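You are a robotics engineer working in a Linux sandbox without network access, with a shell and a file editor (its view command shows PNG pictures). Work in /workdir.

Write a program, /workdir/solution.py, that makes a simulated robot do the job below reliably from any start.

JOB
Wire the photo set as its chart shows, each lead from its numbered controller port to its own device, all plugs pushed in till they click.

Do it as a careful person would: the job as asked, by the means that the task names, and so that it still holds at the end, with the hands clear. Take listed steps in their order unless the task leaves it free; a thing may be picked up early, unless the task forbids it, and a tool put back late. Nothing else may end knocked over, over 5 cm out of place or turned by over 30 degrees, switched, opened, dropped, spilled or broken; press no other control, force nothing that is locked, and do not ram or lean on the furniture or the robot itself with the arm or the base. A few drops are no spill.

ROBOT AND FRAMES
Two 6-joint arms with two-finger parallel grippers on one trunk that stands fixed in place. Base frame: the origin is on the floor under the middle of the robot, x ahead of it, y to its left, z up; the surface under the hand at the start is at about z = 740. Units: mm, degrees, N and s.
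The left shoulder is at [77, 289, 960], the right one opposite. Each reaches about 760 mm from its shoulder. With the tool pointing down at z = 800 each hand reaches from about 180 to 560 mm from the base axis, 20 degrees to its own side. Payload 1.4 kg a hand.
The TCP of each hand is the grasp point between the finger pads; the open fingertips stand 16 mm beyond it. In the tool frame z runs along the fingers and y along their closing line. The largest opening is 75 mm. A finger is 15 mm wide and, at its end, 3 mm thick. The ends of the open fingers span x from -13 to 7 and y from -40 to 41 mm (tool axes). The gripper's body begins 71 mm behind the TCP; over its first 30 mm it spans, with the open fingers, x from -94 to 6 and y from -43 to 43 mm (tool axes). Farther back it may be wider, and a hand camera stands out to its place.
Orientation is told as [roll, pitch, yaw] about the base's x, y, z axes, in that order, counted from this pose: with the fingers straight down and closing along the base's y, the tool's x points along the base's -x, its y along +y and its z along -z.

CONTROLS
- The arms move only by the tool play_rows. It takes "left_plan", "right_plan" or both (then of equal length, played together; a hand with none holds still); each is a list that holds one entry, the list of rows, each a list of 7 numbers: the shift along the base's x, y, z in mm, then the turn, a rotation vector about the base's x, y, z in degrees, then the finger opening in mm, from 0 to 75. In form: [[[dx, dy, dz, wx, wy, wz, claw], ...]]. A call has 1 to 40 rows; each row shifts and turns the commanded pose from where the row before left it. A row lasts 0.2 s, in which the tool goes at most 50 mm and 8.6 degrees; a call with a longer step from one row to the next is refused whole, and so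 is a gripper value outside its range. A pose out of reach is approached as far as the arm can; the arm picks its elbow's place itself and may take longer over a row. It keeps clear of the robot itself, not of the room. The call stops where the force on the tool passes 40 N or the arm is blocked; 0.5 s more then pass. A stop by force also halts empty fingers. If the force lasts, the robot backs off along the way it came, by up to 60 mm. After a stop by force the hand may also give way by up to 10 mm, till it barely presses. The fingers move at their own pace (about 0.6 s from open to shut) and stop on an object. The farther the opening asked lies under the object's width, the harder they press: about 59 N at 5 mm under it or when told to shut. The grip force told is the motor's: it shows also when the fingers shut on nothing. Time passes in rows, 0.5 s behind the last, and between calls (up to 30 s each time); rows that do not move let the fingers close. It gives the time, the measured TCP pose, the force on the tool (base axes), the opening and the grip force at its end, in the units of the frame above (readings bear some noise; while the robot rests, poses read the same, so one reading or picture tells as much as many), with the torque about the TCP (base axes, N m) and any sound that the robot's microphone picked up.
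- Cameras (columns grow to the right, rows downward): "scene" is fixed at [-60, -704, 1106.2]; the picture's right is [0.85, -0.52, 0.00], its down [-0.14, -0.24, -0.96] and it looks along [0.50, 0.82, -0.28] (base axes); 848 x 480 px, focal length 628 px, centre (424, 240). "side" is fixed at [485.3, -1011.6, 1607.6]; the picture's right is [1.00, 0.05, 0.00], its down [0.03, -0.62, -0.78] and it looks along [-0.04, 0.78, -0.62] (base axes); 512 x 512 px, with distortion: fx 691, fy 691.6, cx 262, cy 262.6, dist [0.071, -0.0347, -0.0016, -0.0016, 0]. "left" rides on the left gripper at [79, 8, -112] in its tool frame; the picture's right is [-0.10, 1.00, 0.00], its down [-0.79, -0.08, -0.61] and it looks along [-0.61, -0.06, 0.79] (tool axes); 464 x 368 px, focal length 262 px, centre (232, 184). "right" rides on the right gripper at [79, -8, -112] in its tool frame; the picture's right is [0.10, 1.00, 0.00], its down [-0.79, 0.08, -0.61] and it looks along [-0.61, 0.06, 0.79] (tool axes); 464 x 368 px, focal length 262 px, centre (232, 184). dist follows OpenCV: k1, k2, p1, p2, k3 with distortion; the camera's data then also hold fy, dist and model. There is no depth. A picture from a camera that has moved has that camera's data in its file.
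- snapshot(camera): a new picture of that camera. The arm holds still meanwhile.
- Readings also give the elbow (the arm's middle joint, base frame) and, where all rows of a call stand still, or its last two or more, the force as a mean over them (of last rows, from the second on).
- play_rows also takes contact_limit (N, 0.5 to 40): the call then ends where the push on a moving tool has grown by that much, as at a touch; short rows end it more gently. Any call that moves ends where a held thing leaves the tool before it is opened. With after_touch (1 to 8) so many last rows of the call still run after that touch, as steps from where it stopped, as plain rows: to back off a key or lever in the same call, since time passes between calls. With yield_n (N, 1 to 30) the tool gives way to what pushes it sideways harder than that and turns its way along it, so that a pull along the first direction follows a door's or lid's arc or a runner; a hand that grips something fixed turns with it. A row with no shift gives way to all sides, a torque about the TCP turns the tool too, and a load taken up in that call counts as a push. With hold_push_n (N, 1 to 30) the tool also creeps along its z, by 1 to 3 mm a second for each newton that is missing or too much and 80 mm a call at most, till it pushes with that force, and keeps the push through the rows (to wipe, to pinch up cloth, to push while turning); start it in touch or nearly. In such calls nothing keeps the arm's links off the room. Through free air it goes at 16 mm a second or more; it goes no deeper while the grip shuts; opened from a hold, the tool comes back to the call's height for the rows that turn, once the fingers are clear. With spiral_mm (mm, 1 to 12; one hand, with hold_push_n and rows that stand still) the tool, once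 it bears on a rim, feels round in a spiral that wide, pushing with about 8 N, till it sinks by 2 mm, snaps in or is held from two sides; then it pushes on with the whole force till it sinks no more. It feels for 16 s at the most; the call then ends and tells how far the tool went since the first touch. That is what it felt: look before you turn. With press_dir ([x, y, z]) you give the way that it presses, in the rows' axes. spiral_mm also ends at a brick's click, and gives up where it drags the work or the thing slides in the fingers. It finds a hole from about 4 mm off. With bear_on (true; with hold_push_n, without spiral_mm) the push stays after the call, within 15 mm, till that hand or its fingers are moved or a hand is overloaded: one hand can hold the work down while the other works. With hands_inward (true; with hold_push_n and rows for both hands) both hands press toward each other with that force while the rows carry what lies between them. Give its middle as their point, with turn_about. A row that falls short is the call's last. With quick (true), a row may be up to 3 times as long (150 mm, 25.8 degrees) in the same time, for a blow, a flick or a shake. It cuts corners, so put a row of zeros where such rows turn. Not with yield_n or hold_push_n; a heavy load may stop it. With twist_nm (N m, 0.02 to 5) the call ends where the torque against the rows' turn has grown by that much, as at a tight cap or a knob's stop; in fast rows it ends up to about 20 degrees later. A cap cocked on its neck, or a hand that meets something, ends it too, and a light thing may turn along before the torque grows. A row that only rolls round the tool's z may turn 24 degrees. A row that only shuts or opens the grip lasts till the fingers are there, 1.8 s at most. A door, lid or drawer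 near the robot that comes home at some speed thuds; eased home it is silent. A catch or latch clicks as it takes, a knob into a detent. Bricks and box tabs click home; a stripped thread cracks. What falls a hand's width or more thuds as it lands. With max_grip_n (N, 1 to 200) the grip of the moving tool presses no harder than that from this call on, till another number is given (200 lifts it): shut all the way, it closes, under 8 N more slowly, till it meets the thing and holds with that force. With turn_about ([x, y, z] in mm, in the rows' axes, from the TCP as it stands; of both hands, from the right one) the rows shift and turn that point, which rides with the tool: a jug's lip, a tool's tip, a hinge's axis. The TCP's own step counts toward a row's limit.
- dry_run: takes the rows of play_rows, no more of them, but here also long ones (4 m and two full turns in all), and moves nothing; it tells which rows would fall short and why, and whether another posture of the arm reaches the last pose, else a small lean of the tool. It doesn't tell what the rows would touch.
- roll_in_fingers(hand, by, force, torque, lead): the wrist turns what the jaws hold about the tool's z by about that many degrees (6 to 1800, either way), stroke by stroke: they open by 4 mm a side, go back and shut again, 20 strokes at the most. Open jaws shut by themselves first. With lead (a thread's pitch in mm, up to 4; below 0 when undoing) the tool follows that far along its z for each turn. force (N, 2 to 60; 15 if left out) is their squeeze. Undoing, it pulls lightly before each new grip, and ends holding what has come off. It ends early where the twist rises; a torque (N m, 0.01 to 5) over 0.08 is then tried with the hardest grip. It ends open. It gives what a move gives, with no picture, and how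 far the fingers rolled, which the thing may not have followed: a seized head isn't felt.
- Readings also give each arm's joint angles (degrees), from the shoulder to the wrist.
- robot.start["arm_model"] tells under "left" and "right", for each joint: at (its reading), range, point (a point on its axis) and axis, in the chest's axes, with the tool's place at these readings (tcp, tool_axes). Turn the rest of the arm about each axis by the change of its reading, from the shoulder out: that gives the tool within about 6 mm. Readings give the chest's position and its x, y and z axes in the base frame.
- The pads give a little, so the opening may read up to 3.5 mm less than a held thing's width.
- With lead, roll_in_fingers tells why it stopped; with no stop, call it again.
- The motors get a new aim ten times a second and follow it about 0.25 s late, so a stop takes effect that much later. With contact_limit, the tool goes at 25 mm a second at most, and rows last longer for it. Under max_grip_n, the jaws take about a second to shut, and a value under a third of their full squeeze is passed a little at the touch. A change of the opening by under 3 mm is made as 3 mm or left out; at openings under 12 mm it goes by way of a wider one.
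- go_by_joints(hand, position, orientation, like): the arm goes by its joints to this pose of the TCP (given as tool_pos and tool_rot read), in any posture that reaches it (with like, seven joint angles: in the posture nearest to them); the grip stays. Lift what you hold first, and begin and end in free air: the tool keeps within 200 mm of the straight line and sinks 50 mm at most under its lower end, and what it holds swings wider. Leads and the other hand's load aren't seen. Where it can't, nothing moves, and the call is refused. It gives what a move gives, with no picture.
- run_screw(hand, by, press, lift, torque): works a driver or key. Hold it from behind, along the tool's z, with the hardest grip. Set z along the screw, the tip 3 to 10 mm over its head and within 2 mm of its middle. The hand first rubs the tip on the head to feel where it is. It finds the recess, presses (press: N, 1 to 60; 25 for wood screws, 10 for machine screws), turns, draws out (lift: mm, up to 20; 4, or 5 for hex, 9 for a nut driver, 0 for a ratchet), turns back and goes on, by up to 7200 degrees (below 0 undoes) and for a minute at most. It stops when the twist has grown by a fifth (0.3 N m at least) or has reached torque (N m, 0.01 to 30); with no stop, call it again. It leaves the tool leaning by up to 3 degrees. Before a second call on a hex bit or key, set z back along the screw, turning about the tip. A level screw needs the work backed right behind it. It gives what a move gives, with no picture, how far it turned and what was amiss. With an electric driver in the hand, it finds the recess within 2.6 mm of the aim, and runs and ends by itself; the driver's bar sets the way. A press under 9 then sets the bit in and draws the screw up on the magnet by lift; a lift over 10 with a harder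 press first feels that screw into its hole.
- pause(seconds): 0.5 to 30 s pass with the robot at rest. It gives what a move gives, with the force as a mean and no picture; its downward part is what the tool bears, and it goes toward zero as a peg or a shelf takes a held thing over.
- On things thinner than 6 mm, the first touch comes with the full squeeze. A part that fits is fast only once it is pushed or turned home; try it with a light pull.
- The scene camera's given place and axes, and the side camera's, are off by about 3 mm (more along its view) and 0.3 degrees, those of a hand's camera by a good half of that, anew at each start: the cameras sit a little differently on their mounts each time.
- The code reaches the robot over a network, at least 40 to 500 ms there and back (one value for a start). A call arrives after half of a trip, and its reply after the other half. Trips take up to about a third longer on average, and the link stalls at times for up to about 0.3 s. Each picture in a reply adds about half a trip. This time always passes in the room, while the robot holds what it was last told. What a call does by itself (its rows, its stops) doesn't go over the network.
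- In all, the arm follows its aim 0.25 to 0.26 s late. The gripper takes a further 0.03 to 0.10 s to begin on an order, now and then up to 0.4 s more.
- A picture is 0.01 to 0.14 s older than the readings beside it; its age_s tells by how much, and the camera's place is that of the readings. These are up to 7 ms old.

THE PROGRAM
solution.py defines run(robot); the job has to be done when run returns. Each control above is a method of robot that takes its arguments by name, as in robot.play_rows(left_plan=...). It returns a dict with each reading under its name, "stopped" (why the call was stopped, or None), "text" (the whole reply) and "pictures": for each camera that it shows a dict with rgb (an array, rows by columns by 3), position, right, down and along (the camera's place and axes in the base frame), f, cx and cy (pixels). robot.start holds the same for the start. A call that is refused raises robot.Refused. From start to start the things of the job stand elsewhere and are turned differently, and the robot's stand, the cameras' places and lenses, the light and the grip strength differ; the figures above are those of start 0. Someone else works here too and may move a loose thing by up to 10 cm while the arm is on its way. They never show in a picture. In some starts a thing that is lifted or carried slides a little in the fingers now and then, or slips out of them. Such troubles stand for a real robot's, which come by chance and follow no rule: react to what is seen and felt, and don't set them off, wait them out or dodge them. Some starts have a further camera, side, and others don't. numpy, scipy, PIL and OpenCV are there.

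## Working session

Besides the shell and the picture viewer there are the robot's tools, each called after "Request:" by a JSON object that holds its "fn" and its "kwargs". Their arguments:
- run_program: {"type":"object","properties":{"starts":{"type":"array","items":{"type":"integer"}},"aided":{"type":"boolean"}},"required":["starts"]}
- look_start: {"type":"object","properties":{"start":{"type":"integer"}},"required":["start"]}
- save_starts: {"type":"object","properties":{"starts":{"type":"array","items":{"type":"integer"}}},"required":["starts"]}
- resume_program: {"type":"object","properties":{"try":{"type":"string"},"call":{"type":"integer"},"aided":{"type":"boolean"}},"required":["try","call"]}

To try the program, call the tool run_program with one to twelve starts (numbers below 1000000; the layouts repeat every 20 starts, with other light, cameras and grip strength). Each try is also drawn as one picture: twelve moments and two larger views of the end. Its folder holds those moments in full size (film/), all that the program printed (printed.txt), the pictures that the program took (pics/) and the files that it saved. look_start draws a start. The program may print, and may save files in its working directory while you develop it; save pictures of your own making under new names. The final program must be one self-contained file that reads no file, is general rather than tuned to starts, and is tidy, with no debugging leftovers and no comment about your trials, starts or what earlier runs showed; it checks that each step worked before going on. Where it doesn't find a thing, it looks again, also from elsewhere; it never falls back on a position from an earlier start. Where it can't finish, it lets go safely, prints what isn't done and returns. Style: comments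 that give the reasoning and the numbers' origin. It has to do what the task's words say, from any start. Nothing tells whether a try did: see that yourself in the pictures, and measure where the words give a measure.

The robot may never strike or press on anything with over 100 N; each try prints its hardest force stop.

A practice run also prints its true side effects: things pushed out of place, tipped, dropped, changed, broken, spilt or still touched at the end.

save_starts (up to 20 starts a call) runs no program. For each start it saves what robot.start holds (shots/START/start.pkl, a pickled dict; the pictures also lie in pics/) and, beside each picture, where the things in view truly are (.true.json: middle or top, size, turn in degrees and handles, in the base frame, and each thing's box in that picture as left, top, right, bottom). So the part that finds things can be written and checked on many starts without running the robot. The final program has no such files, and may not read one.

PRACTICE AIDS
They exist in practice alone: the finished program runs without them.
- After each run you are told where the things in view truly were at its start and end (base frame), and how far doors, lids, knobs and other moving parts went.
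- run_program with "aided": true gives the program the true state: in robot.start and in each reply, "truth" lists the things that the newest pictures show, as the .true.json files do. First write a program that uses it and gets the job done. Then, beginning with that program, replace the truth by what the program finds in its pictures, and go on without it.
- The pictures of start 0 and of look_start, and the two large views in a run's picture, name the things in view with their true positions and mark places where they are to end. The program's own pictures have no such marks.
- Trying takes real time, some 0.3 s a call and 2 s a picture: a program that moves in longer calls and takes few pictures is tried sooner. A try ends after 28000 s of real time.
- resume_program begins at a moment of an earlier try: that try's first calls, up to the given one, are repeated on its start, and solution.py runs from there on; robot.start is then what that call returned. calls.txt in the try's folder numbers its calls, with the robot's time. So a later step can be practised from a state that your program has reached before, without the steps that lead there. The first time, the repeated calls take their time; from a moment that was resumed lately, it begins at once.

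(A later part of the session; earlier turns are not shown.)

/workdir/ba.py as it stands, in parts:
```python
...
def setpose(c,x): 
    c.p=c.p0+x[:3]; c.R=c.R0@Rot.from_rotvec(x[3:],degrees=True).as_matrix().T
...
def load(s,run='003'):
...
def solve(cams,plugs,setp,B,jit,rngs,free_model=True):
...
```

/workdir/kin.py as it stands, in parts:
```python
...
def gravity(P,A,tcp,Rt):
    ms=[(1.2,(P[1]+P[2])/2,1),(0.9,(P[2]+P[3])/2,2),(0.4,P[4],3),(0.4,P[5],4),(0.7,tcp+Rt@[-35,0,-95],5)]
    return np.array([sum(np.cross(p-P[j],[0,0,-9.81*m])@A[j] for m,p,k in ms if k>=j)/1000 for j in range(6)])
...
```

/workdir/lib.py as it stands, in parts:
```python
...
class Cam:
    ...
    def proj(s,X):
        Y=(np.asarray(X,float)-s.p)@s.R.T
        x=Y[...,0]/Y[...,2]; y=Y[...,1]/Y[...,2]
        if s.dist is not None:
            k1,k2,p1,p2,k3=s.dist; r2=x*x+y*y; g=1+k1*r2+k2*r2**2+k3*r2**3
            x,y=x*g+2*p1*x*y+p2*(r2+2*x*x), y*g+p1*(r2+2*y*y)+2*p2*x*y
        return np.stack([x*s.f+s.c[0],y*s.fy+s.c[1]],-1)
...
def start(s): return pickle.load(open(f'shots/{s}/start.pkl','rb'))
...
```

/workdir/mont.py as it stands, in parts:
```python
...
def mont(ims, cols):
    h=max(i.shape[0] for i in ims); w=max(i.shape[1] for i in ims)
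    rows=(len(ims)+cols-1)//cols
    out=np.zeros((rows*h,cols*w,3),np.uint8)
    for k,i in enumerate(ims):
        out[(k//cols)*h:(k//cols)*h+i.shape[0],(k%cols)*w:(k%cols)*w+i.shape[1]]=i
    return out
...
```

```bash
cd /workdir; cat runs/004_start6/out.txt
```

```text
/workdir/runs/004_start6 True
3.2 [280. 330. 980.] err [-1.6 -0.8  6.6] [ 0.  -0.5  0.4] [-0.1, -1.1, 2.1] 
6.8 [ 300. -380.  930.] err [-5.   0.3  3.4] [-0.4  0.  -0.4] [-4.2, 1.9, 0.2] 
11.2 [ 300. -380.  930.] err [ 0.1 -1.9 -0.2] [ 0.5  0.6 -0.8] [6.5, -1.6, 2.1] 
13.6 [ 300. -380.  930.] err [-0.2 -2.  -0.3] [ 0.6  0.7 -0.9] [-1.2, 0.0, -0.5] 
15.5 [ 300. -380.  930.] err [-0.3 -2.3 -0.3] [ 0.6  0.7 -0.9] [0.2, 0.0, 0.3] 
17.3 [ 300. -380.  930.] err [-0.2 -2.  -0.3] [ 0.6  0.7 -0.9] [-0.2, -0.6, -0.2] 
21.2 [ 400. -100.  850.] err [-8.1 -5.1 -2.5] [-0.2  1.2  0.7] [-7.0, -4.9, -0.4] 
22.9 [470. -30. 790.] err [-3.  -2.3  3.2] [ 0.9 -0.1  0.1] [-7.1, -5.5, -0.1] 
24.3 [470. -30. 790.] err [-2.6 -1.9  3.5] [ 0.9 -0.2  0. ] [-7.5, -6.5, 0.7] 
25.7 [470. -30. 790.] err [-2.5 -1.6  3.6] [ 0.9 -0.3  0. ] [-7.5, -7.1, 1.0] 
27.1 [470. -30. 790.] err [-2.4 -1.4  3.7] [ 0.9 -0.3  0. ] [-5.8, -6.8, 0.9] 
pause
[-2.1 -1.1  3.8]
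31.5 [470. -30. 791.] err [-1.5 -0.5  3.6] [ 1.  -0.4  0. ] [-6.7, -5.8, 2.0] 
32.3 [470. -30. 792.] err [-1.7 -0.8  2.6] [ 1.  -0.3  0. ] [-7.7, -6.5, 0.8] 
33.1 [470. -30. 793.] err [-1.9 -1.   1.6] [ 0.9 -0.3  0. ] [-6.9, -5.6, 0.6] 
33.9 [470. -30. 795.] err [-2.  -1.   0.3] [ 0.8 -0.1  0.1] [-6.5, -7.1, 0.5] 
34.7 [470. -30. 797.] err [-2.5 -1.3 -1.6] [0.6 0.  0.2] [-5.4, -5.5, -0.2] 
35.5 [470. -30. 799.] err [-3.1 -1.9 -3.4] [0.5 0.2 0.3] [-5.3, -5.3, -1.2] 
36.3 [470. -30. 797.] err [-2.8 -1.7 -1.1] [0.5 0.2 0.3] [-6.6, -5.5, 0.1] 
37.1 [470. -30. 795.] err [-2.8 -1.6  0.9] [0.5 0.2 0.3] [-6.3, -6.5, 0.0] 
38.0 [470. -30. 793.] err [-2.7 -1.5  2.8] [0.5 0.2 0.3] [-7.3, -6.4, 0.7] 
38.9 [470. -30. 791.] err [-2.6 -1.5  4.8] [0.5 0.2 0.2] [-6.2, -5.2, 0.9] 
39.7 [470. -30. 789.] err [-2.7 -1.5  6.3] [0.5 0.2 0.3] [-5.2, -5.1, 2.0] 
40.5 [470. -30. 787.] err [-3.6 -1.6  5. ] [0.2 0.5 0.4] [-6.2, -6.1, 1.7] 
41.3 [470. -29. 787.] err [-3.6 -2.5  5. ] [0.2 0.5 0.4] [-5.9, -5.9, 2.7] 
42.1 [470. -28. 787.] err [-3.7 -3.6  4.1] [0.2 0.6 0.4] [-6.8, -6.3, 1.9] 
42.9 [470. -27. 787.] err [-3.8 -4.6  3.6] [0.2 0.6 0.3] [-7.2, -7.4, 1.2] 
43.7 [470. -25. 787.] err [-3.2 -4.   5.1] [0.4 0.4 0.3] [-7.8, -8.4, 1.7] 
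44.5 [470. -23. 787.] err [-1.9 -3.1  5.1] [0.6 0.1 0.2] [-7.8, -6.8, 2.2] 
45.4 [470. -25. 787.] err [-2.1 -1.1  4.6] [0.6 0.2 0.2] [-7.1, -4.9, 1.4] 
46.2 [470. -27. 787.] err [-1.9  0.7  4.7] [0.6 0.2 0.2] [-3.5, -3.1, 1.8] 
47.0 [470. -29. 787.] err [-1.3  2.   4.6] [0.6 0.1 0.1] [-2.6, -1.7, 1.6] 
47.8 [470. -31. 787.] err [-0.6  3.2  4.7] [0.5 0.1 0. ] [1.6, 1.3, 2.0] 
48.6 [470. -33. 787.] err [0.  5.1 4.8] [ 0.7  0.  -0.1] [2.3, 3.1, 1.5] 
49.4 [472. -33. 787.] err [-1.8  4.9  4.6] [ 0.7  0.  -0.1] [1.2, 2.6, 2.1] 
50.2 [474. -33. 787.] err [-2.9  3.2  4.5] [ 0.6  0.  -0.3] [-3.2, 0.3, 1.6] 
51.0 [476. -33. 787.] err [-4.2  2.5  4.6] [ 0.6  0.  -0.4] [-5.8, -2.7, 0.8] 
51.8 [474. -33. 787.] err [-2.2  2.6  4.7] [ 0.6  0.  -0.4] [-0.6, 0.4, 1.4] 
52.6 [472. -33. 787.] err [-0.3  2.7  4.7] [ 0.6  0.  -0.4] [0.8, 1.7, 1.5] 
53.4 [470. -33. 787.] err [0.4 2.5 3.5] [ 0.5  0.1 -0.3] [3.4, 3.7, 0.0] 
54.2 [468. -33. 787.] err [0.3 1.5 1.3] [ 0.3  0.3 -0.2] [3.9, 3.4, 0.8] 
55.0 [468. -33. 802.] err [ -0.8   1.  -13.6] [0.2 0.5 0. ] [4.0, 1.8, -2.4] 
55.9 [468. -33. 787.] err [-0.6  0.8  0.5] [ 0.2  0.5 -0.1] [5.4, 4.5, 1.1] 
56.9 [438. -33. 787.] err [ -6.8  -4.6 -14.8] [-1.5  2.7  1.6] [7.5, 5.4, -2.9] 
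57.9 [468. -33. 787.] err [ 3.4  4.4 10.8] [ 2.1 -2.  -1.7] [-7.8, -6.1, 1.1] 
slow
61.5 [468. -33. 817.] err [ -7.   -3.4 -19.3] [-1.   1.4  0.1] [-0.7, -1.0, -4.3] 
65.1 [468. -33. 787.] err [ 3.   3.8 12.9] [ 1.1 -1.  -1. ] [0.7, 0.1, 4.0] 
```

```bash
cd /workdir; cp -r runs/004_start6/log.pkl grip6.pkl; cat > armk.py <<'E'
import numpy as np
from scipy.spatial.transform import Rotation as Rot
R0=np.diag([-1.,1,-1]); JI=[0,1,3,4,5,6]
def rmat(rpy): return Rot.from_euler('xyz',rpy,degrees=True).as_matrix()@R0
def rv(w): return Rot.from_rotvec(w,degrees=True).as_matrix()
def lg(R): return Rot.from_matrix(R).as_rotvec(degrees=True)
class Kin:
    def __init__(s,st,h):
        m=st['arm_model'][h]; s.h=h; s.at=np.array(m['at'])[JI]; s.P=np.array(m['point'])[JI]+[0,0,960.]; s.A=np.array(m['axis'])[JI]; s.A/=np.linalg.norm(s.A,axis=1)[:,None]
        s.t=np.array(m['tcp'])+[0,0,960.]; u,_,v=np.linalg.svd(np.array(m['tool_axes']).T); s.R=u@v
    def fk(s,q):
        R=np.eye(3);t=np.zeros(3);P=[];A=[]
        for j in range(6):
            p=R@s.P[j]+t;a=R@s.A[j];P.append(p);A.append(a);Q=rv(a*(q[j]-s.at[j]));R=Q@R;t=Q@(t-p)+p
        p=R@s.t+t; P=np.array(P);A=np.array(A)
        return p,R@s.R,np.r_[(np.cross(A,p-P)*np.pi/180).T,A.T]
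    def ik(s,p,R,q):
        q=np.array(q,float)
        for i in range(40):
            a,b,J=s.fk(q); e=np.r_[p-a,lg(R@b.T)]
            if np.abs(e).max()<1e-3: break
            d=np.linalg.solve(J,e); q+=d*min(1,15/np.abs(d).max())
        return q
    def read(s,r): return s.ik(np.array(r[s.h+'_tool_pos']),rmat(r[s.h+'_tool_rot']),np.array(r[s.h+'_joint angles'])[JI])
E
cat > solution.py <<'E'
import sys; sys.path.insert(0,'/workdir')
from armk import *
import pickle
def run(robot):
    st=robot.start; log=[]; rng=np.random.default_rng(1)
    K={h:Kin(st,h) for h in('left','right')}
    cmd={h:[np.array(st[h+'_tool_pos']),rmat(st[h+'_tool_rot'])] for h in K}
    q0={h:K[h].ik(np.array([430,s*190,830.]),rmat([0,-30,0]),K[h].at) for h,s in(('left',1),('right',-1))}
    def go(Q,n,wait=0,tag=''):
        pl={}
        for h in K:
            p,R,_=K[h].fk(Q[h]); d=p-cmd[h][0]; w=lg(R@cmd[h][1].T); cmd[h]=[p,R]
            pl[h+'_plan']=[[list(d/n)+list(w/n)+[12]]*n+[[0]*6+[12]]*wait]
        r=robot.play_rows(**pl); log.append(dict(Q={h:Q[h].copy() for h in K},n=n,wait=wait,tag=tag,r={k:v for k,v in r.items() if k!='pictures'}))
    go(q0,12,2)
    sg=np.array([1,1,-1,1,1,1.])
    a=0
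    for tgt,step,n in[(5,.5,1),(-5,.5,1),(3,1,1),(-3,1,3),(4,7,10),(-4,8,10),(4,8,2),(-4,8,2),(0,4,1)]:
        while abs(a-tgt)>1e-6:
            a+=np.clip(tgt-a,-step,step); go({h:q0[h]+a*sg*[.6,.6,1,1,1,1] for h in K},n,tag='ramp')
    for k in range(30):
        go({h:q0[h]+rng.uniform(-3.5,3.5,6) for h in K},int(rng.choice([2,3,6])),tag='rand')
    pickle.dump(dict(start=st,log=log),open('log.pkl','wb'))
E
```

```text
(no output)
```

Request:
{"fn": "run_program", "kwargs": {"starts": [6,11]}}

```text
start 6: the program ran to its end; ended at 92 s after 80 calls; force stops 0; side effects: none; picture: runs/005_start6/film.png
truly, at the start (base frame, mm): yellow lead middle [423.0, 210.0, 743.0]; yellow plug middle [423.0, 114.0, 746.0], turned -167.0 degrees; yellow plug middle [464.0, 124.0, 746.0], turned -167.0 degrees; red lead middle [326.0, 140.0, 742.0]; red plug middle [318.0, -5.0, 746.0], turned -175.0 degrees; red plug middle [360.0, -1.0, 746.0], turned -175.0 degrees; blue lead middle [402.0, -349.0, 742.0]; blue plug middle [331.0, -222.0, 746.0], turned 21.0 degrees; blue plug middle [370.0, -207.0, 746.0], turned 21.0 degrees; green lead middle [421.0, -142.0, 742.0]; green plug middle [428.0, -15.0, 746.0], turned -11.0 degrees; green plug middle [469.0, -23.0, 746.0], turned -11.0 degrees; white lead middle [503.0, -282.0, 742.0]; white plug middle [442.0, -209.0, 746.0], turned 34.0 degrees; white plug middle [477.0, -185.0, 746.0], turned 34.0 degrees
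truly, at the end (base frame, mm): yellow lead middle [423.0, 210.0, 743.0]; yellow plug middle [423.0, 114.0, 746.0], turned -167.0 degrees; yellow plug middle [464.0, 124.0, 746.0], turned -167.0 degrees; red lead middle [326.0, 140.0, 742.0]; red plug middle [318.0, -5.0, 746.0], turned -175.0 degrees; red plug middle [360.0, -1.0, 746.0], turned -175.0 degrees; blue lead middle [402.0, -349.0, 742.0]; blue plug middle [331.0, -222.0, 746.0], turned 21.0 degrees; blue plug middle [370.0, -207.0, 746.0], turned 21.0 degrees; green lead middle [421.0, -142.0, 742.0]; green plug middle [428.0, -15.0, 746.0], turned -11.0 degrees; green plug middle [469.0, -23.0, 746.0], turned -11.0 degrees; white lead middle [503.0, -282.0, 742.0]; white plug middle [442.0, -209.0, 746.0], turned 34.0 degrees; white plug middle [477.0, -185.0, 746.0], turned 34.0 degrees; wiring chart middle [815.0, -85.0, 873.0], turned -90.0 degrees

start 11: the program ran to its end; ended at 95 s after 80 calls; force stops 0; side effects: none; picture: runs/005_start11/film.png
truly, at the start (base frame, mm): yellow lead middle [493.0, 196.0, 743.0]; yellow plug middle [474.0, 102.0, 746.0], turned -179.0 degrees; yellow plug middle [516.0, 103.0, 746.0], turned -179.0 degrees; red lead middle [389.0, 190.0, 742.0]; red plug middle [325.0, 59.0, 746.0], turned 162.0 degrees; red plug middle [364.0, 46.0, 746.0], turned 162.0 degrees; blue lead middle [314.0, -420.0, 742.0]; blue plug middle [314.0, -275.0, 746.0], turned -8.0 degrees; blue plug middle [355.0, -281.0, 746.0], turned -8.0 degrees; green lead middle [506.0, -195.0, 742.0]; green plug middle [468.0, -72.0, 746.0], turned 8.0 degrees; green plug middle [510.0, -66.0, 746.0], turned 8.0 degrees; white lead middle [429.0, -449.0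, 743.0]; white plug middle [392.0, -358.0, 746.0], turned 10.0 degrees; white plug middle [434.0, -351.0, 746.0], turned 10.0 degrees
truly, at the end (base frame, mm): yellow lead middle [493.0, 196.0, 743.0]; yellow plug middle [474.0, 102.0, 746.0], turned -179.0 degrees; yellow plug middle [516.0, 103.0, 746.0], turned -179.0 degrees; red lead middle [389.0, 190.0, 742.0]; red plug middle [325.0, 59.0, 746.0], turned 162.0 degrees; red plug middle [364.0, 46.0, 746.0], turned 162.0 degrees; blue lead middle [314.0, -420.0, 742.0]; blue plug middle [314.0, -275.0, 746.0], turned -8.0 degrees; blue plug middle [355.0, -281.0, 746.0], turned -8.0 degrees; green lead middle [506.0, -195.0, 742.0]; green plug middle [468.0, -72.0, 746.0], turned 8.0 degrees; green plug middle [510.0, -66.0, 746.0], turned 8.0 degrees; white lead middle [429.0, -449.0, 743.0]; white plug middle [392.0, -358.0, 746.0], turned 10.0 degrees; white plug middle [434.0, -351.0, 746.0], turned 10.0 degrees; wiring chart middle [819.0, -165.0, 873.0], turned -90.0 degrees
```

```bash
cd /workdir; cat > an1.py <<'E'
from armk import *
import pickle
np.set_printoptions(precision=2,suppress=True,linewidth=200)
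for s in (6,11):
    D=pickle.load(open(f'runs/005_start{s}/log.pkl','rb')); st=D['start']
    for h in('left','right'):
        K=Kin(st,h); Q=np.array([e['Q'][h] for e in D['log']]); q=np.array([K.read(e['r']) for e in D['log']]); qr=np.array([e['r'][h+'_joint angles'] for e in D['log']])[:,JI]
        tau=np.array([K.fk(a)[2].T@np.r_[np.array(e['r'][h+'_contact_force'])*180/np.pi/1000,e['r'][h+'_moment']] for a,e in zip(q,D['log'])])
        print(s,h,'ik-read',(q-qr).mean(0),(q-qr).std(0))
        e=np.radians(Q-q); print('  kp',np.array([np.polyfit(e[:,j],tau[:,j],1) for j in range(6)]).T.round(2).tolist())
        if s==6 and h=='right':
            for i,ee in enumerate(D['log'][:50]): print(i,ee['n'],(Q[i]-Q[0])[2].round(1),'lag',Q[i]-q[i],'dq',q[i]-q[i-1])
E
python3 an1.py
```

```text
6 left ik-read [-0.    0.02 -0.02  0.    0.    0.  ] [0.03 0.04 0.06 0.06 0.04 0.05]
  kp [[-61.88, 9.43, -120.15, 36.62, 6.0, -11.92], [0.1, 0.03, -0.56, 0.12, -0.03, 0.03]]
6 right ik-read [ 0.   -0.02  0.02 -0.    0.    0.01] [0.03 0.04 0.06 0.07 0.05 0.05]
  kp [[-56.73, 5.96, -112.72, 49.38, 4.35, -10.01], [-0.06, 0.15, -0.42, 0.02, -0.02, 0.0]]
0 12 0.0 lag [-0.02  1.39  0.5  -1.29  0.91 -0.52] dq [-0.85 -1.94 -0.85  3.55 -0.97  0.6 ]
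1 1 -0.5 lag [ 0.16  1.6   0.06 -0.71  1.23 -0.12] dq [ 0.12  0.08 -0.06 -0.08  0.18  0.09]
2 1 -1.0 lag [ 0.32  1.47 -0.4  -0.27  1.26  0.35] dq [ 0.15  0.43 -0.04  0.06  0.46  0.03]
3 1 -1.5 lag [ 0.56  1.24 -0.9   0.25  1.16  0.72] dq [ 0.05  0.53 -0.   -0.02  0.61  0.13]
4 1 -2.0 lag [ 0.52  1.38 -1.37  0.73  1.21  0.72] dq [ 0.35  0.16 -0.03  0.01  0.45  0.5 ]
5 1 -2.5 lag [ 0.63  1.41 -1.87  1.33  1.24  0.68] dq [ 0.19  0.27 -0.01 -0.1   0.47  0.54]
6 1 -3.0 lag [ 0.4   1.3  -1.28  0.78  0.96  0.66] dq [ 0.53  0.42 -1.09  1.05  0.78  0.53]
7 1 -3.5 lag [ 0.43  1.17 -1.37  0.93  1.02  0.68] dq [ 0.27  0.43 -0.41  0.35  0.44  0.48]
8 1 -4.0 lag [ 0.48  1.37 -1.63  1.21  1.31  0.77] dq [ 0.25  0.1  -0.24  0.22  0.21  0.41]
9 1 -4.5 lag [ 0.37  1.06 -1.09  0.77  1.08  0.72] dq [ 0.41  0.61 -1.05  0.93  0.73  0.55]
10 1 -5.0 lag [ 0.47  1.17 -1.21  0.81  1.21  0.73] dq [ 0.2   0.18 -0.38  0.46  0.38  0.49]
11 1 -4.5 lag [ 0.09  0.84 -0.66  0.22  0.54  0.06] dq [ 0.07  0.03 -0.05  0.09  0.17  0.17]
12 1 -4.0 lag [-0.    0.55 -0.22 -0.2   0.08 -0.34] dq [-0.2  -0.01  0.07 -0.08 -0.05 -0.1 ]
13 1 -3.5 lag [-0.16  0.3   0.22 -0.63 -0.26 -0.7 ] dq [-0.15 -0.05  0.05 -0.07 -0.16 -0.14]
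14 1 -3.0 lag [-0.43 -0.04  0.81 -1.25 -0.73 -0.67] dq [-0.03  0.04 -0.09  0.12 -0.03 -0.53]
15 1 -2.5 lag [-0.5  -0.28  0.87 -1.23 -1.16 -0.94] dq [-0.23 -0.07  0.44 -0.52 -0.07 -0.23]
16 1 -2.0 lag [-0.47 -0.57  0.73 -0.96 -1.06 -0.86] dq [-0.33 -0.01  0.64 -0.76 -0.6  -0.58]
17 1 -1.5 lag [-0.45 -0.84  1.12 -1.31 -1.11 -0.89] dq [-0.32 -0.03  0.11 -0.15 -0.46 -0.47]
18 1 -1.0 lag [-0.38 -1.14  1.22 -1.55 -0.8  -0.63] dq [-0.37  0.    0.39 -0.26 -0.8  -0.75]
19 1 -0.5 lag [-0.42 -1.33  0.62 -1.03 -0.93 -0.63] dq [-0.26 -0.11  1.11 -1.02 -0.38 -0.5 ]
20 1 0.0 lag [-0.38 -1.52  1.11 -1.45 -0.9  -0.63] dq [-0.34 -0.11  0.01 -0.08 -0.53 -0.5 ]
21 1 0.5 lag [-0.28 -1.28  0.48 -0.82 -0.68 -0.42] dq [-0.41 -0.54  1.13 -1.13 -0.71 -0.71]
22 1 1.0 lag [-0.58 -1.36  0.85 -1.2  -1.19 -0.99] dq [ 0.01 -0.22  0.14 -0.12  0.01  0.06]
23 1 1.5 lag [-0.46 -1.62  1.21 -1.48 -0.95 -0.84] dq [-0.42 -0.04  0.14 -0.22 -0.75 -0.65]
24 1 2.0 lag [-0.3  -1.3   0.67 -1.08 -0.83 -0.69] dq [-0.46 -0.62  1.04 -0.9  -0.62 -0.65]
25 1 2.5 lag [-0.47 -1.55  0.76 -0.8  -0.91 -0.58] dq [-0.13 -0.05  0.41 -0.78 -0.42 -0.61]
26 1 3.0 lag [-0.66 -1.69  1.03 -1.17 -1.22 -0.89] dq [-0.11 -0.15  0.23 -0.12 -0.2  -0.19]
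27 1 3.5 lag [-0.5  -1.58  1.11 -1.31 -1.06 -0.6 ] dq [-0.46 -0.42  0.41 -0.36 -0.66 -0.79]
28 1 4.0 lag [-0.58 -1.21  0.55 -0.98 -0.98 -0.76] dq [-0.22 -0.67  1.07 -0.84 -0.57 -0.33]
29 1 4.5 lag [-0.68 -1.37  0.96 -1.28 -1.28 -0.97] dq [-0.2  -0.14  0.09 -0.19 -0.2  -0.29]
30 1 5.0 lag [-0.42 -1.23  0.51 -0.84 -1.13 -0.85] dq [-0.55 -0.43  0.94 -0.94 -0.65 -0.62]
31 1 4.0 lag [ 0.13 -0.67 -0.48  0.35  0.07  0.21] dq [ 0.05  0.04 -0.   -0.18 -0.2  -0.06]
32 1 3.0 lag [ 0.42 -0.15 -1.34  1.01  0.71  0.65] dq [ 0.31  0.07 -0.15  0.34  0.36  0.55]
33 1 2.0 lag [ 0.51  0.47 -1.28  1.14  1.19  1.07] dq [ 0.51 -0.02 -1.05  0.86  0.52  0.58]
34 1 1.0 lag [ 0.36  1.   -1.62  1.46  0.83  0.99] dq [ 0.75  0.08 -0.66  0.69  1.36  1.08]
35 1 0.0 lag [ 0.4   1.33 -1.73  1.39  0.92  0.76] dq [ 0.56  0.26 -0.89  1.07  0.92  1.23]
36 1 -1.0 lag [ 0.36  1.39 -1.66  1.5   1.01  1.07] dq [ 0.63  0.54 -1.07  0.89  0.91  0.69]
37 1 -2.0 lag [ 0.23  1.37 -1.78  1.39  0.98  0.86] dq [ 0.73  0.62 -0.88  1.11  1.03  1.21]
38 1 -3.0 lag [ 0.26  1.25 -1.43  1.15  0.83  0.74] dq [ 0.57  0.72 -1.35  1.24  1.15  1.12]
39 3 -2.0 lag [-0.21  0.68 -0.48 -0.   -0.36 -0.35] dq [-0.13 -0.03  0.05  0.15  0.19  0.09]
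40 3 -1.0 lag [-0.53  0.1   0.55 -0.8  -0.98 -0.71] dq [-0.28 -0.02 -0.02 -0.21 -0.38 -0.64]
41 3 0.0 lag [-0.44 -0.44  0.59 -0.95 -0.88 -0.78] dq [-0.69 -0.06  0.96 -0.85 -1.11 -0.94]
42 3 1.0 lag [-0.42 -1.03  0.94 -1.43 -0.91 -0.73] dq [-0.62 -0.02  0.65 -0.51 -0.97 -1.05]
43 3 2.0 lag [-0.44 -1.31  0.64 -1.14 -0.82 -0.74] dq [-0.58 -0.31  1.3  -1.29 -1.08 -0.99]
44 3 3.0 lag [-0.67 -1.56  0.74 -0.94 -1.3  -0.8 ] dq [-0.37 -0.36  0.9  -1.2  -0.53 -0.93]
45 10 -4.0 lag [ 0.29  1.47 -1.79  1.44  0.89  0.9 ] dq [ 3.23  1.17 -4.47  4.62  4.82  5.3 ]
46 10 4.0 lag [-0.35 -1.2   0.32 -0.54 -0.87 -0.45] dq [-4.16 -2.14  5.89 -6.02 -6.25 -6.66]
47 2 -4.0 lag [ 0.13  1.38 -1.25  2.19  1.82  1.42] dq [ 4.32  2.23 -6.43  5.27  5.31  6.13]
48 2 4.0 lag [-0.28 -1.58  0.62 -1.88 -1.72 -1.44] dq [-4.38 -1.84  6.13 -3.93 -4.45 -5.14]
49 1 0.0 lag [ 0.32  0.87 -1.37  1.72  1.34  1.06] dq [ 1.8  -0.05 -2.01  0.4   0.94  1.49]
11 left ik-read [ 0.   -0.02  0.02 -0.01 -0.01  0.  ] [0.03 0.04 0.05 0.07 0.04 0.04]
  kp [[-69.42, 11.23, -116.91, 39.54, 7.62, -11.68], [0.19, 0.05, -0.05, 0.16, -0.05, 0.03]]
11 right ik-read [ 0.01 -0.   -0.01  0.01  0.01  0.  ] [0.04 0.05 0.05 0.06 0.05 0.04]
  kp [[-59.99, 8.37, -116.08, 49.92, 7.75, -10.4], [-0.03, 0.21, -0.27, 0.02, -0.01, -0.02]]
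```

```bash
cd /workdir; cat > an2.py <<'E'
from kin import *
from armk import *
D=pickle.load(open('grip6.pkl','rb')); ba=pickle.load(open('ba6.pkl','rb')); K=Kin(D['start'],'right'); k=ba['K']['right']
ims=[]
for i,(ax,off) in enumerate([(1,-7),(0,0),(0,0)]):
    e=D['log'][i]; c=Cam(e['pic']); c.p0,c.R0=c.p.copy(),c.R.copy(); setpose(c,ba['x'][0])
    q=K.read(e['read']); tau=gravity(*fk(D['start'],'right',e['read']['right_joint angles'])); p,R,_=K.fk(q+k[:6]+k[6:12]*tau)
    s=4; a=np.arange(-110,110,1/s); z=np.arange(-190,40,1/s); A,Z=np.meshgrid(a,z)
    L=np.stack([A,A*0+off,Z],-1) if ax==1 else np.stack([A*0+off,A,Z],-1)
    u=c.proj(L@R.T+p).astype(np.float32); im=gam(cv2.remap(c.rgb[...,::-1],u[...,0],u[...,1],cv2.INTER_CUBIC),0.5)
    print('view dir in tool',((p-c.p)@R)/np.linalg.norm(p-c.p), np.linalg.norm(p-c.p))
    for v in range(-100,101,10):
        x=int((v+110)*s); 
        for w in range(-190,40,10): cv2.circle(im,(x,int((w+190)*s)),2 if v%50==0 or w%50==0 else 1,(0,0,255) if v==0 or w==0 else (255,255,0),-1)
    ims.append(im)
cv2.imwrite('view/a.png',mont(ims[:2],2))
E
python3 an2.py; cat > an3.py <<'E'
from armk import *
import pickle
np.set_printoptions(precision=2,suppress=True,linewidth=200)
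for s in (6,11):
    D=pickle.load(open(f'runs/005_start{s}/log.pkl','rb')); st=D['start']
    for h in('left','right'):
        K=Kin(st,h); L=D['log'][49:]; Q=np.array([e['Q'][h] for e in L]); q=np.array([K.read(e['r']) for e in L]); dq=np.diff(q,axis=0); e=(Q-q)[1:]
        f=lambda m:(np.array([e[m[:,j],j].mean() for j in range(6)]),np.array([e[m[:,j],j].std() for j in range(6)]))
        print(s,h,'+',*f(dq>.5),'-',*f(dq<-.5))
E
python3 an3.py
```

```text
view dir in tool [0.  1.  0.3] 500.6194049824389
view dir in tool [-1.   0.   0.3] 502.16295667722403
view dir in tool [-1.   0.   0.3] 501.9412665509392
6 left + [0.55 1.44 0.5  1.11 1.22 1.08] [0.11 0.25 0.17 0.19 0.17 0.1 ] - [-0.45 -0.9  -1.42 -1.28 -0.78 -0.77] [0.13 0.18 0.37 0.39 0.17 0.12]
6 right + [0.14 1.15 0.74 0.99 1.03 0.79] [0.11 0.18 0.19 0.6  0.2  0.24] - [-0.42 -1.31 -1.3  -1.24 -0.97 -0.99] [0.09 0.15 0.29 0.26 0.2  0.21]
11 left + [0.52 1.24 0.86 0.92 1.2  1.07] [0.12 0.15 0.16 0.23 0.23 0.17] - [-0.21 -1.25 -1.33 -1.13 -0.5  -0.85] [0.2  0.2  0.17 0.27 0.28 0.16]
11 right + [0.4  1.13 0.65 1.29 1.17 0.93] [0.12 0.15 0.19 0.28 0.17 0.28] - [-0.52 -1.5  -1.23 -1.14 -0.91 -1.14] [0.11 0.18 0.25 0.26 0.19 0.23]
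```

View /workdir/view/a.png

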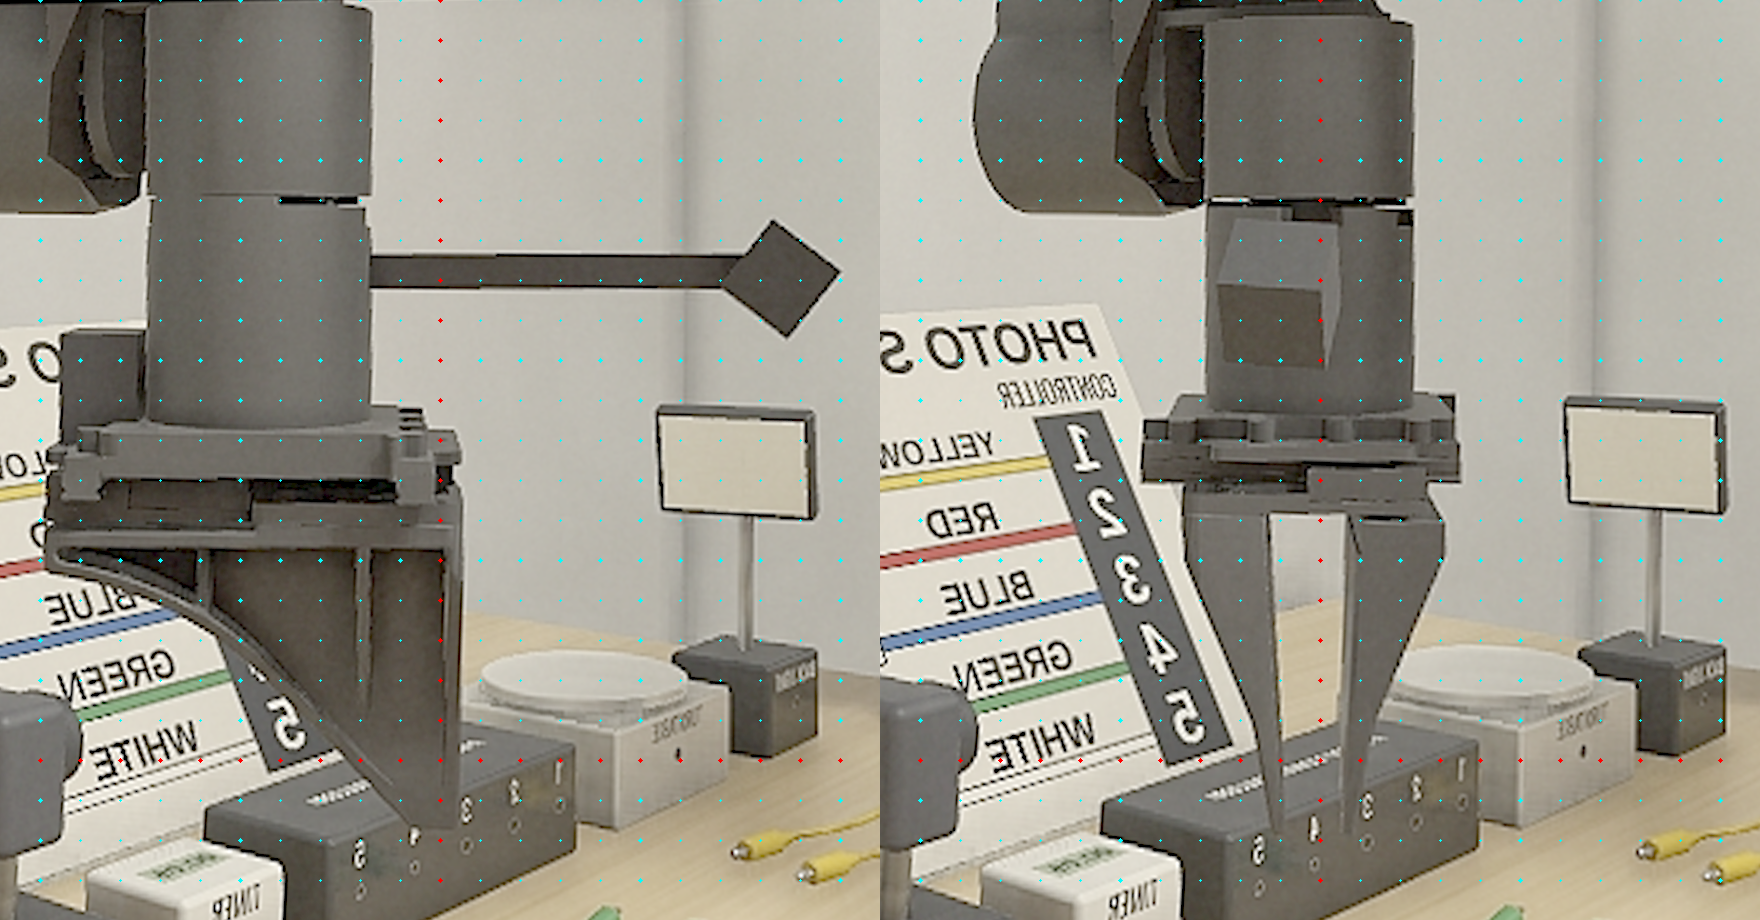

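```bash
cd /workdir; cat > an4.py <<'E'
from kin import *
def getcams(s):
    D,cams,plugs=load(s); ba=pickle.load(open(f'ba{s}.pkl','rb'))
    for c,x in zip(cams,ba['x']): setpose(c,x)
    return D,cams,ba
def obox(c,hs,r=3,R=np.eye(3)): return (np.array(c,float),R,np.array(hs,float),r)
if __name__=='__main__':
    D,cams,ba=getcams(6); o=np.array([541.6,-30,740.]); s=3
    ims=[]
    def view(c,ax,val,a0,a1):
        A,Z=np.meshgrid(np.arange(a0,a1,1/s),np.arange(230,-10,-1/s))
        L=np.stack([A,A*0+val,Z],-1) if ax==1 else np.stack([A*0+val,A,Z],-1)
        u=c.proj(L+o).astype(np.float32); im=gam(cv2.remap(c.rgb[...,::-1],u[...,0],u[...,1],cv2.INTER_CUBIC),0.6)
        for v in range(a0,a1,10):
            for w in range(0,230,10): cv2.circle(im,(int((v-a0)*s),int((230-w)*s)),2 if v%50==0 and w%50==0 else 1,(0,0,255) if v%50==0 and w%50==0 else (255,255,0),-1)
        return lab(im,f'ax{ax}={val} from {a0}')
    ims=[view(cams[0],1,-367,-50,120),view(cams[0],1,-277,-50,120),view(cams[0],1,338,-50,120),view(cams[33],0,-10,-420,-250),view(cams[24],0,-10,-330,-160),view(cams[25],0,-10,260,430)]
    cv2.imwrite('view/a.png',mont(ims,3))
E
python3 an4.py
```

```text
(no output)
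```

View /workdir/view/a.png

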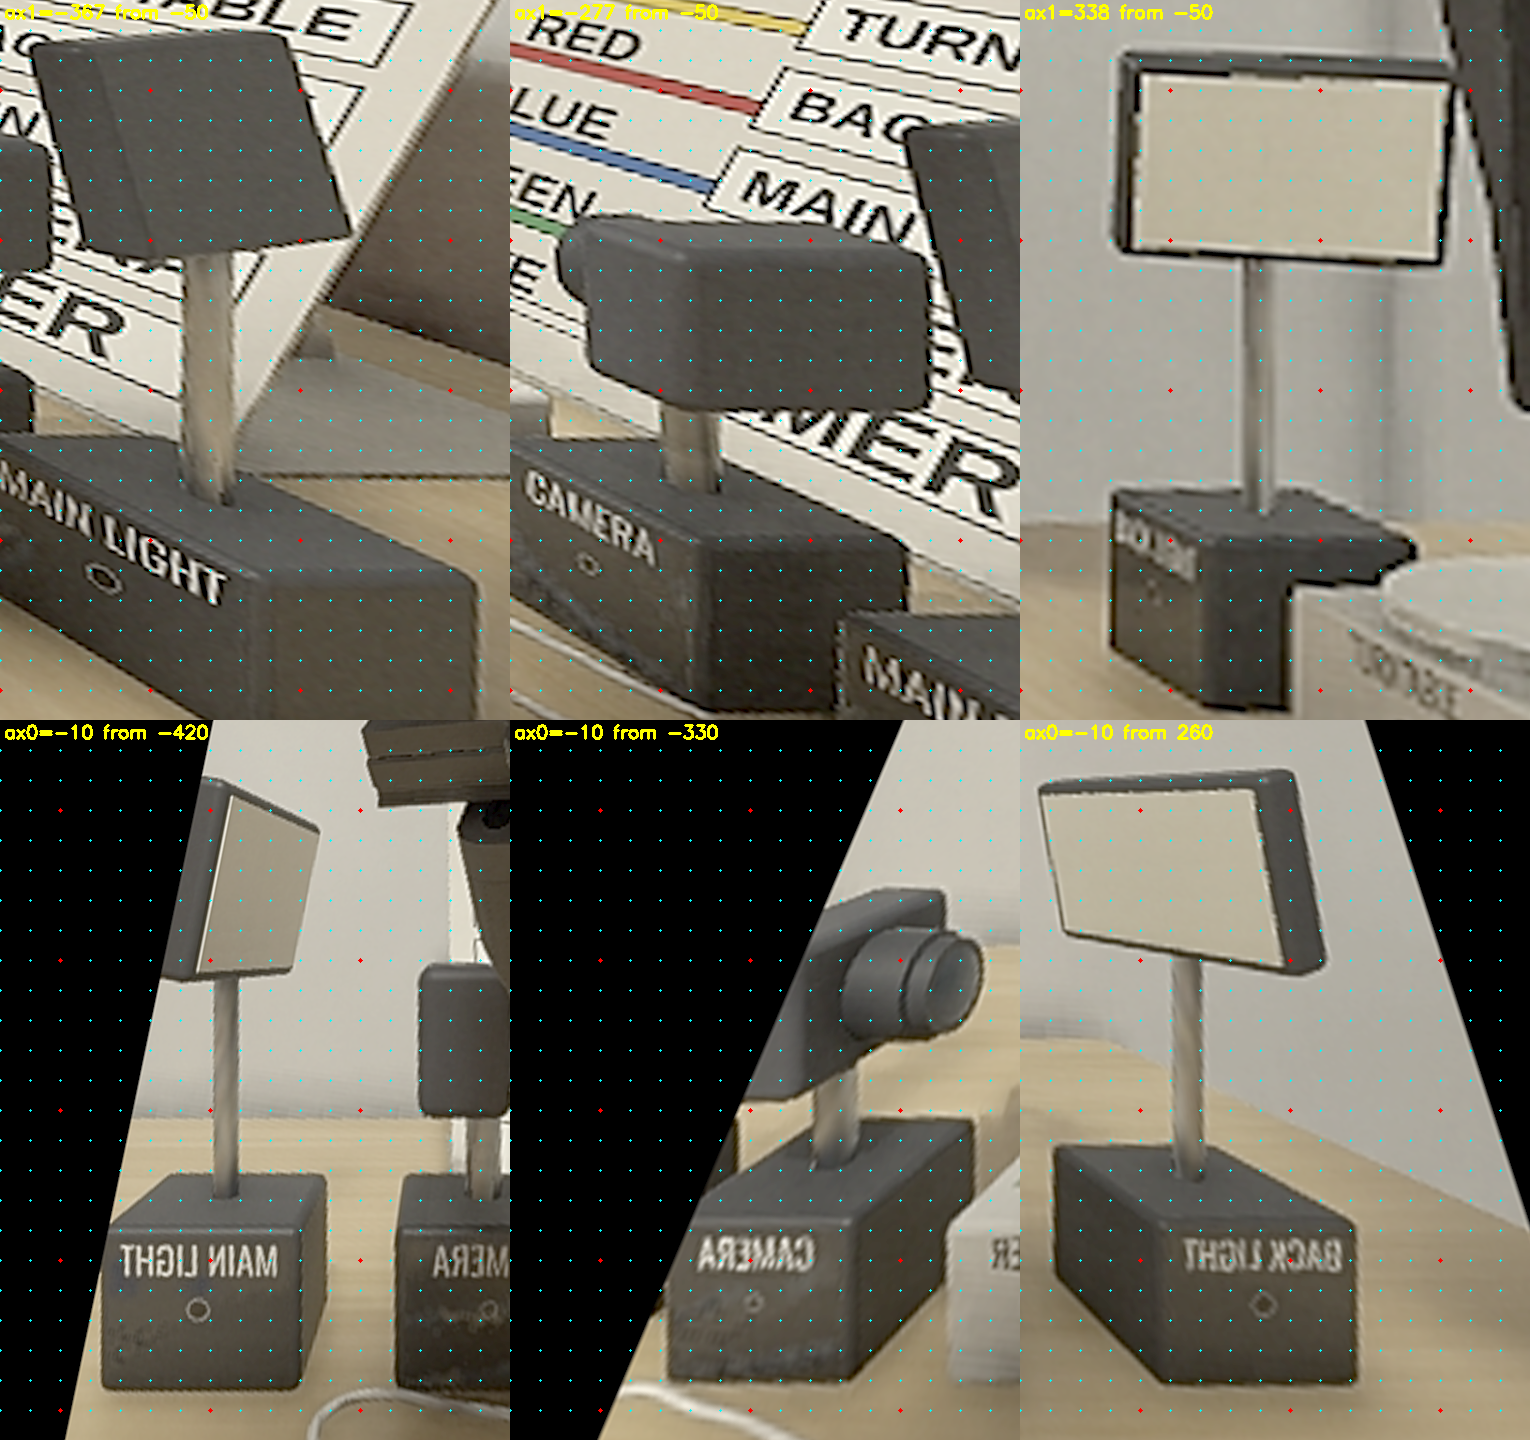

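```bash
cd /workdir
cat > exp.py <<'E'
from armk import *
import pickle, cv2
np.set_printoptions(precision=1,suppress=True,linewidth=200)
out=open('out.txt','w')
def P(*a): print(*a,file=out,flush=True)
def gravity(Pn,A,tcp,Rt):
    ms=[(1.2,(Pn[1]+Pn[2])/2,1),(0.9,(Pn[2]+Pn[3])/2,2),(0.4,Pn[4],3),(0.4,Pn[5],4),(0.7,tcp+Rt@[-35,0,-95],5)]
    return np.array([sum(np.cross(p-Pn[j],[0,0,-9.81*m])@A[j] for m,p,k in ms if k>=j)/1000 for j in range(6)])
LOG=[]
class Arm:
    def __init__(s,robot,h,k):
        s.robot=robot; s.h=h; st=robot.start; s.K=Kin(pickle.load(open('/workdir/shots/0/start.pkl','rb')) if 'arm_model' not in st else st,h); s.k=k; s.r=st
        s.q=s.K.read(st); s.cp,s.cR=np.array(st[h+'_tool_pos']),rmat(st[h+'_tool_rot']); s.qc=s.q.copy(); s.gap=75
        s.lag=np.array([[.4,1.25,.7,1.1,1.15,.95],[-.4,-1.25,-1.3,-1.2,-.8,-.95]])
    def delta(s,q):
        K=s.K;R=np.eye(3);t=np.zeros(3);Pn=[];A=[]
        for j in range(6):
            p=R@K.P[j]+t;a=R@K.A[j];Pn.append(p);A.append(a);Q=rv(a*(q[j]-K.at[j]));R=Q@R;t=Q@(t-p)+p
        return s.k[:6]+s.k[6:12]*gravity(Pn,A,R@K.t+t,R@K.R)
    def pose(s): return s.K.fk(s.q+s.delta(s.q))[:2]
    def ik(s,p,R,q0=None):
        q=s.K.ik(p,R,s.q if q0 is None else q0); return q-s.delta(q)
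    def rows(s,Qs,gap=None):
        if gap is not None: s.gap=gap
        rows=[]
        for q in Qs:
            p,R,_=s.K.fk(q); rows.append(list(p-s.cp)+list(lg(R@s.cR.T))+[s.gap]); s.cp,s.cR,s.qc=p,R,q
        return rows
    def play(s,rows,**kw):
        r=s.robot.play_rows(**{s.h+'_plan':[rows]},**kw); s.r=r; s.q=s.K.read(r); return r
    def path(s,ways,speed=25,turn=5.5):
        p0,R0=s.pose(); q=s.q; Qs=[]
        for p,R in ways:
            w=lg(R@R0.T); n=int(max(np.linalg.norm(p-p0)/speed,np.linalg.norm(w)/turn))+1
            for i in range(1,n+1): q=s.ik(p0+(p-p0)*i/n,rv(w*i/n)@R0,q); Qs.append(q)
            p0,R0=p,R
        return Qs
    def comp(s,Qs):
        q=s.q.copy(); out=[]; lag=s.qc-s.q
        for qd in Qs:
            d=qd-q; mv=np.abs(d)>0.15; lag=np.where(mv,np.where(d>0,s.lag[0],s.lag[1]),s.lag.mean(0) if not out else lag); q=np.where(mv,qd,q); out.append(q+lag)
        return out
    def go(s,p,R,gap=None,speed=25,via=(),tag='',**kw):
        p=np.array(p,float); Qs=s.path(list(via)+[(p,R)],speed); C=s.comp(Qs); rows=s.rows(C,gap)
        while len(rows)>40: s.play(rows[:40]); rows=rows[40:]
        r=s.play(rows,**kw); a,b=s.pose(); P(tag,round(r['t'],1),p,'err',a-p,lg(b@R.T),'dq',(s.q-Qs[-1]).round(2).tolist(),'F',r[s.h+'_contact_force'],r['stopped'] or '',r.get('sound',''))
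        return r
    def grip(s,gap,n=1,**kw):
        s.gap=gap; r=s.play([[0]*6+[gap]]*n,**kw); P('grip',gap,r[s.h+'_finger_gap'],r[s.h+'_grip_force'],s.pose()[0]); return r
    def snap(s,c=None):
        c=c or s.h; r=s.robot.snapshot(camera=c); LOG.append(dict(cam=c,pic=r['pictures'][c],truth=r.get('truth'),read={k:v for k,v in s.r.items() if k not in('pictures','truth')})); return r
def plugs(r,col): return [t for t in r['truth'] if t['name']==col+' plug']
def save(robot): pickle.dump(dict(start=robot.start,log=LOG),open('log.pkl','wb'))
E
cat > solution.py <<'E'
import sys; sys.path.insert(0,'/workdir')
from exp import *
def run(robot):
    ba=pickle.load(open('/workdir/ba6.pkl','rb'))
    L=Arm(robot,'left',ba['K']['left']); A=Arm(robot,'right',ba['K']['right'])
    L.go([280,330,980],rmat([0,0,0]))
    t=plugs(robot.start,'green')[0]; yaw=t['yaw']+90; d=np.array([np.cos(np.radians(yaw)),np.sin(np.radians(yaw)),0])
    G=np.array([-2,0,13.8]); R=rmat([0,-30,yaw]); g=np.array(t['centre'])+d*(-1-3); g[2]=745.75
    A.go(g-R@G+[0,0,50],R,30); A.snap()
    A.go(g-R@G+[0,0,15],R,speed=8); A.snap()
    A.go(g-R@G+[0,0,-2],R,speed=4); A.snap()
    A.grip(0); r=A.snap(); P(plugs(r,'green')); P(A.r['text'])
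    p,R1=A.pose(); Gt=R1.T@(g-p); dt=R1.T@d; P('in hand',Gt,dt*100)
    A.go(p+[0,0,40],R1,speed=10); r=A.snap(); P(plugs(r,'green'))
    R=rmat([0,-30,0]); S=np.array([541.5,-70,768.]); tip=np.array([Gt[0],0,Gt[2]])+R.T@[29,0,0]
    A.go(S-R@tip-[40,0,-20],R); r=A.snap(); P(plugs(r,'green'))
    A.go(S-R@tip-[25,0,0],R,speed=6); r=A.snap(); P(plugs(r,'green')); A.snap('scene')
    A.go(S-R@tip-[4,0,0],R,speed=5); r=A.snap(); P(plugs(r,'green')); A.snap('scene')
    r=A.play([[0]*6+[0]]*10,hold_push_n=20,spiral_mm=5,press_dir=[1,0,0]); P(r['text']); P(r.keys()); p,R1=A.pose(); P('tip',p+R1@tip-S)
    r=A.snap(); P(plugs(r,'green')); A.snap('scene')
    save(robot)
E
```

```text
(no output)
```

Request:
{"fn": "run_program", "kwargs": {"starts": [6], "aided": true}}

```text
start 6: the program ran to its end; ended at 40 s after 22 calls; force stops 0; side effects: photo green a is still touched; picture: runs/006_start6/film.png
truly, at the start (base frame, mm): yellow lead middle [423.0, 210.0, 743.0]; yellow plug middle [423.0, 114.0, 746.0], turned -167.0 degrees; yellow plug middle [464.0, 124.0, 746.0], turned -167.0 degrees; red lead middle [326.0, 140.0, 742.0]; red plug middle [318.0, -5.0, 746.0], turned -175.0 degrees; red plug middle [360.0, -1.0, 746.0], turned -175.0 degrees; blue lead middle [402.0, -349.0, 742.0]; blue plug middle [331.0, -222.0, 746.0], turned 21.0 degrees; blue plug middle [370.0, -207.0, 746.0], turned 21.0 degrees; green lead middle [421.0, -142.0, 742.0]; green plug middle [428.0, -15.0, 746.0], turned -11.0 degrees; green plug middle [469.0, -23.0, 746.0], turned -11.0 degrees; white lead middle [503.0, -282.0, 742.0]; white plug middle [442.0, -209.0, 746.0], turned 34.0 degrees; white plug middle [477.0, -185.0, 746.0], turned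 34.0 degrees
truly, at the end (base frame, mm): yellow lead middle [423.0, 210.0, 743.0]; yellow plug middle [423.0, 114.0, 746.0], turned -167.0 degrees; yellow plug middle [464.0, 124.0, 746.0], turned -167.0 degrees; red lead middle [326.0, 140.0, 742.0]; red plug middle [318.0, -5.0, 746.0], turned -175.0 degrees; red plug middle [360.0, -1.0, 746.0], turned -175.0 degrees; blue lead middle [402.0, -349.0, 742.0]; blue plug middle [331.0, -222.0, 746.0], turned 21.0 degrees; blue plug middle [370.0, -207.0, 746.0], turned 21.0 degrees; green lead middle [432.0, -138.0, 749.0]; green plug middle [522.0, -71.0, 772.0], turned -87.0 degrees; green plug middle [469.0, -23.0, 746.0], turned -11.0 degrees; white lead middle [503.0, -282.0, 742.0]; white plug middle [442.0, -209.0, 746.0], turned 34.0 degrees; white plug middle [477.0, -185.0, 746.0], turned 34.0 degrees; wiring chart middle [815.0, -85.0, 873.0], turned -90.0 degrees
```

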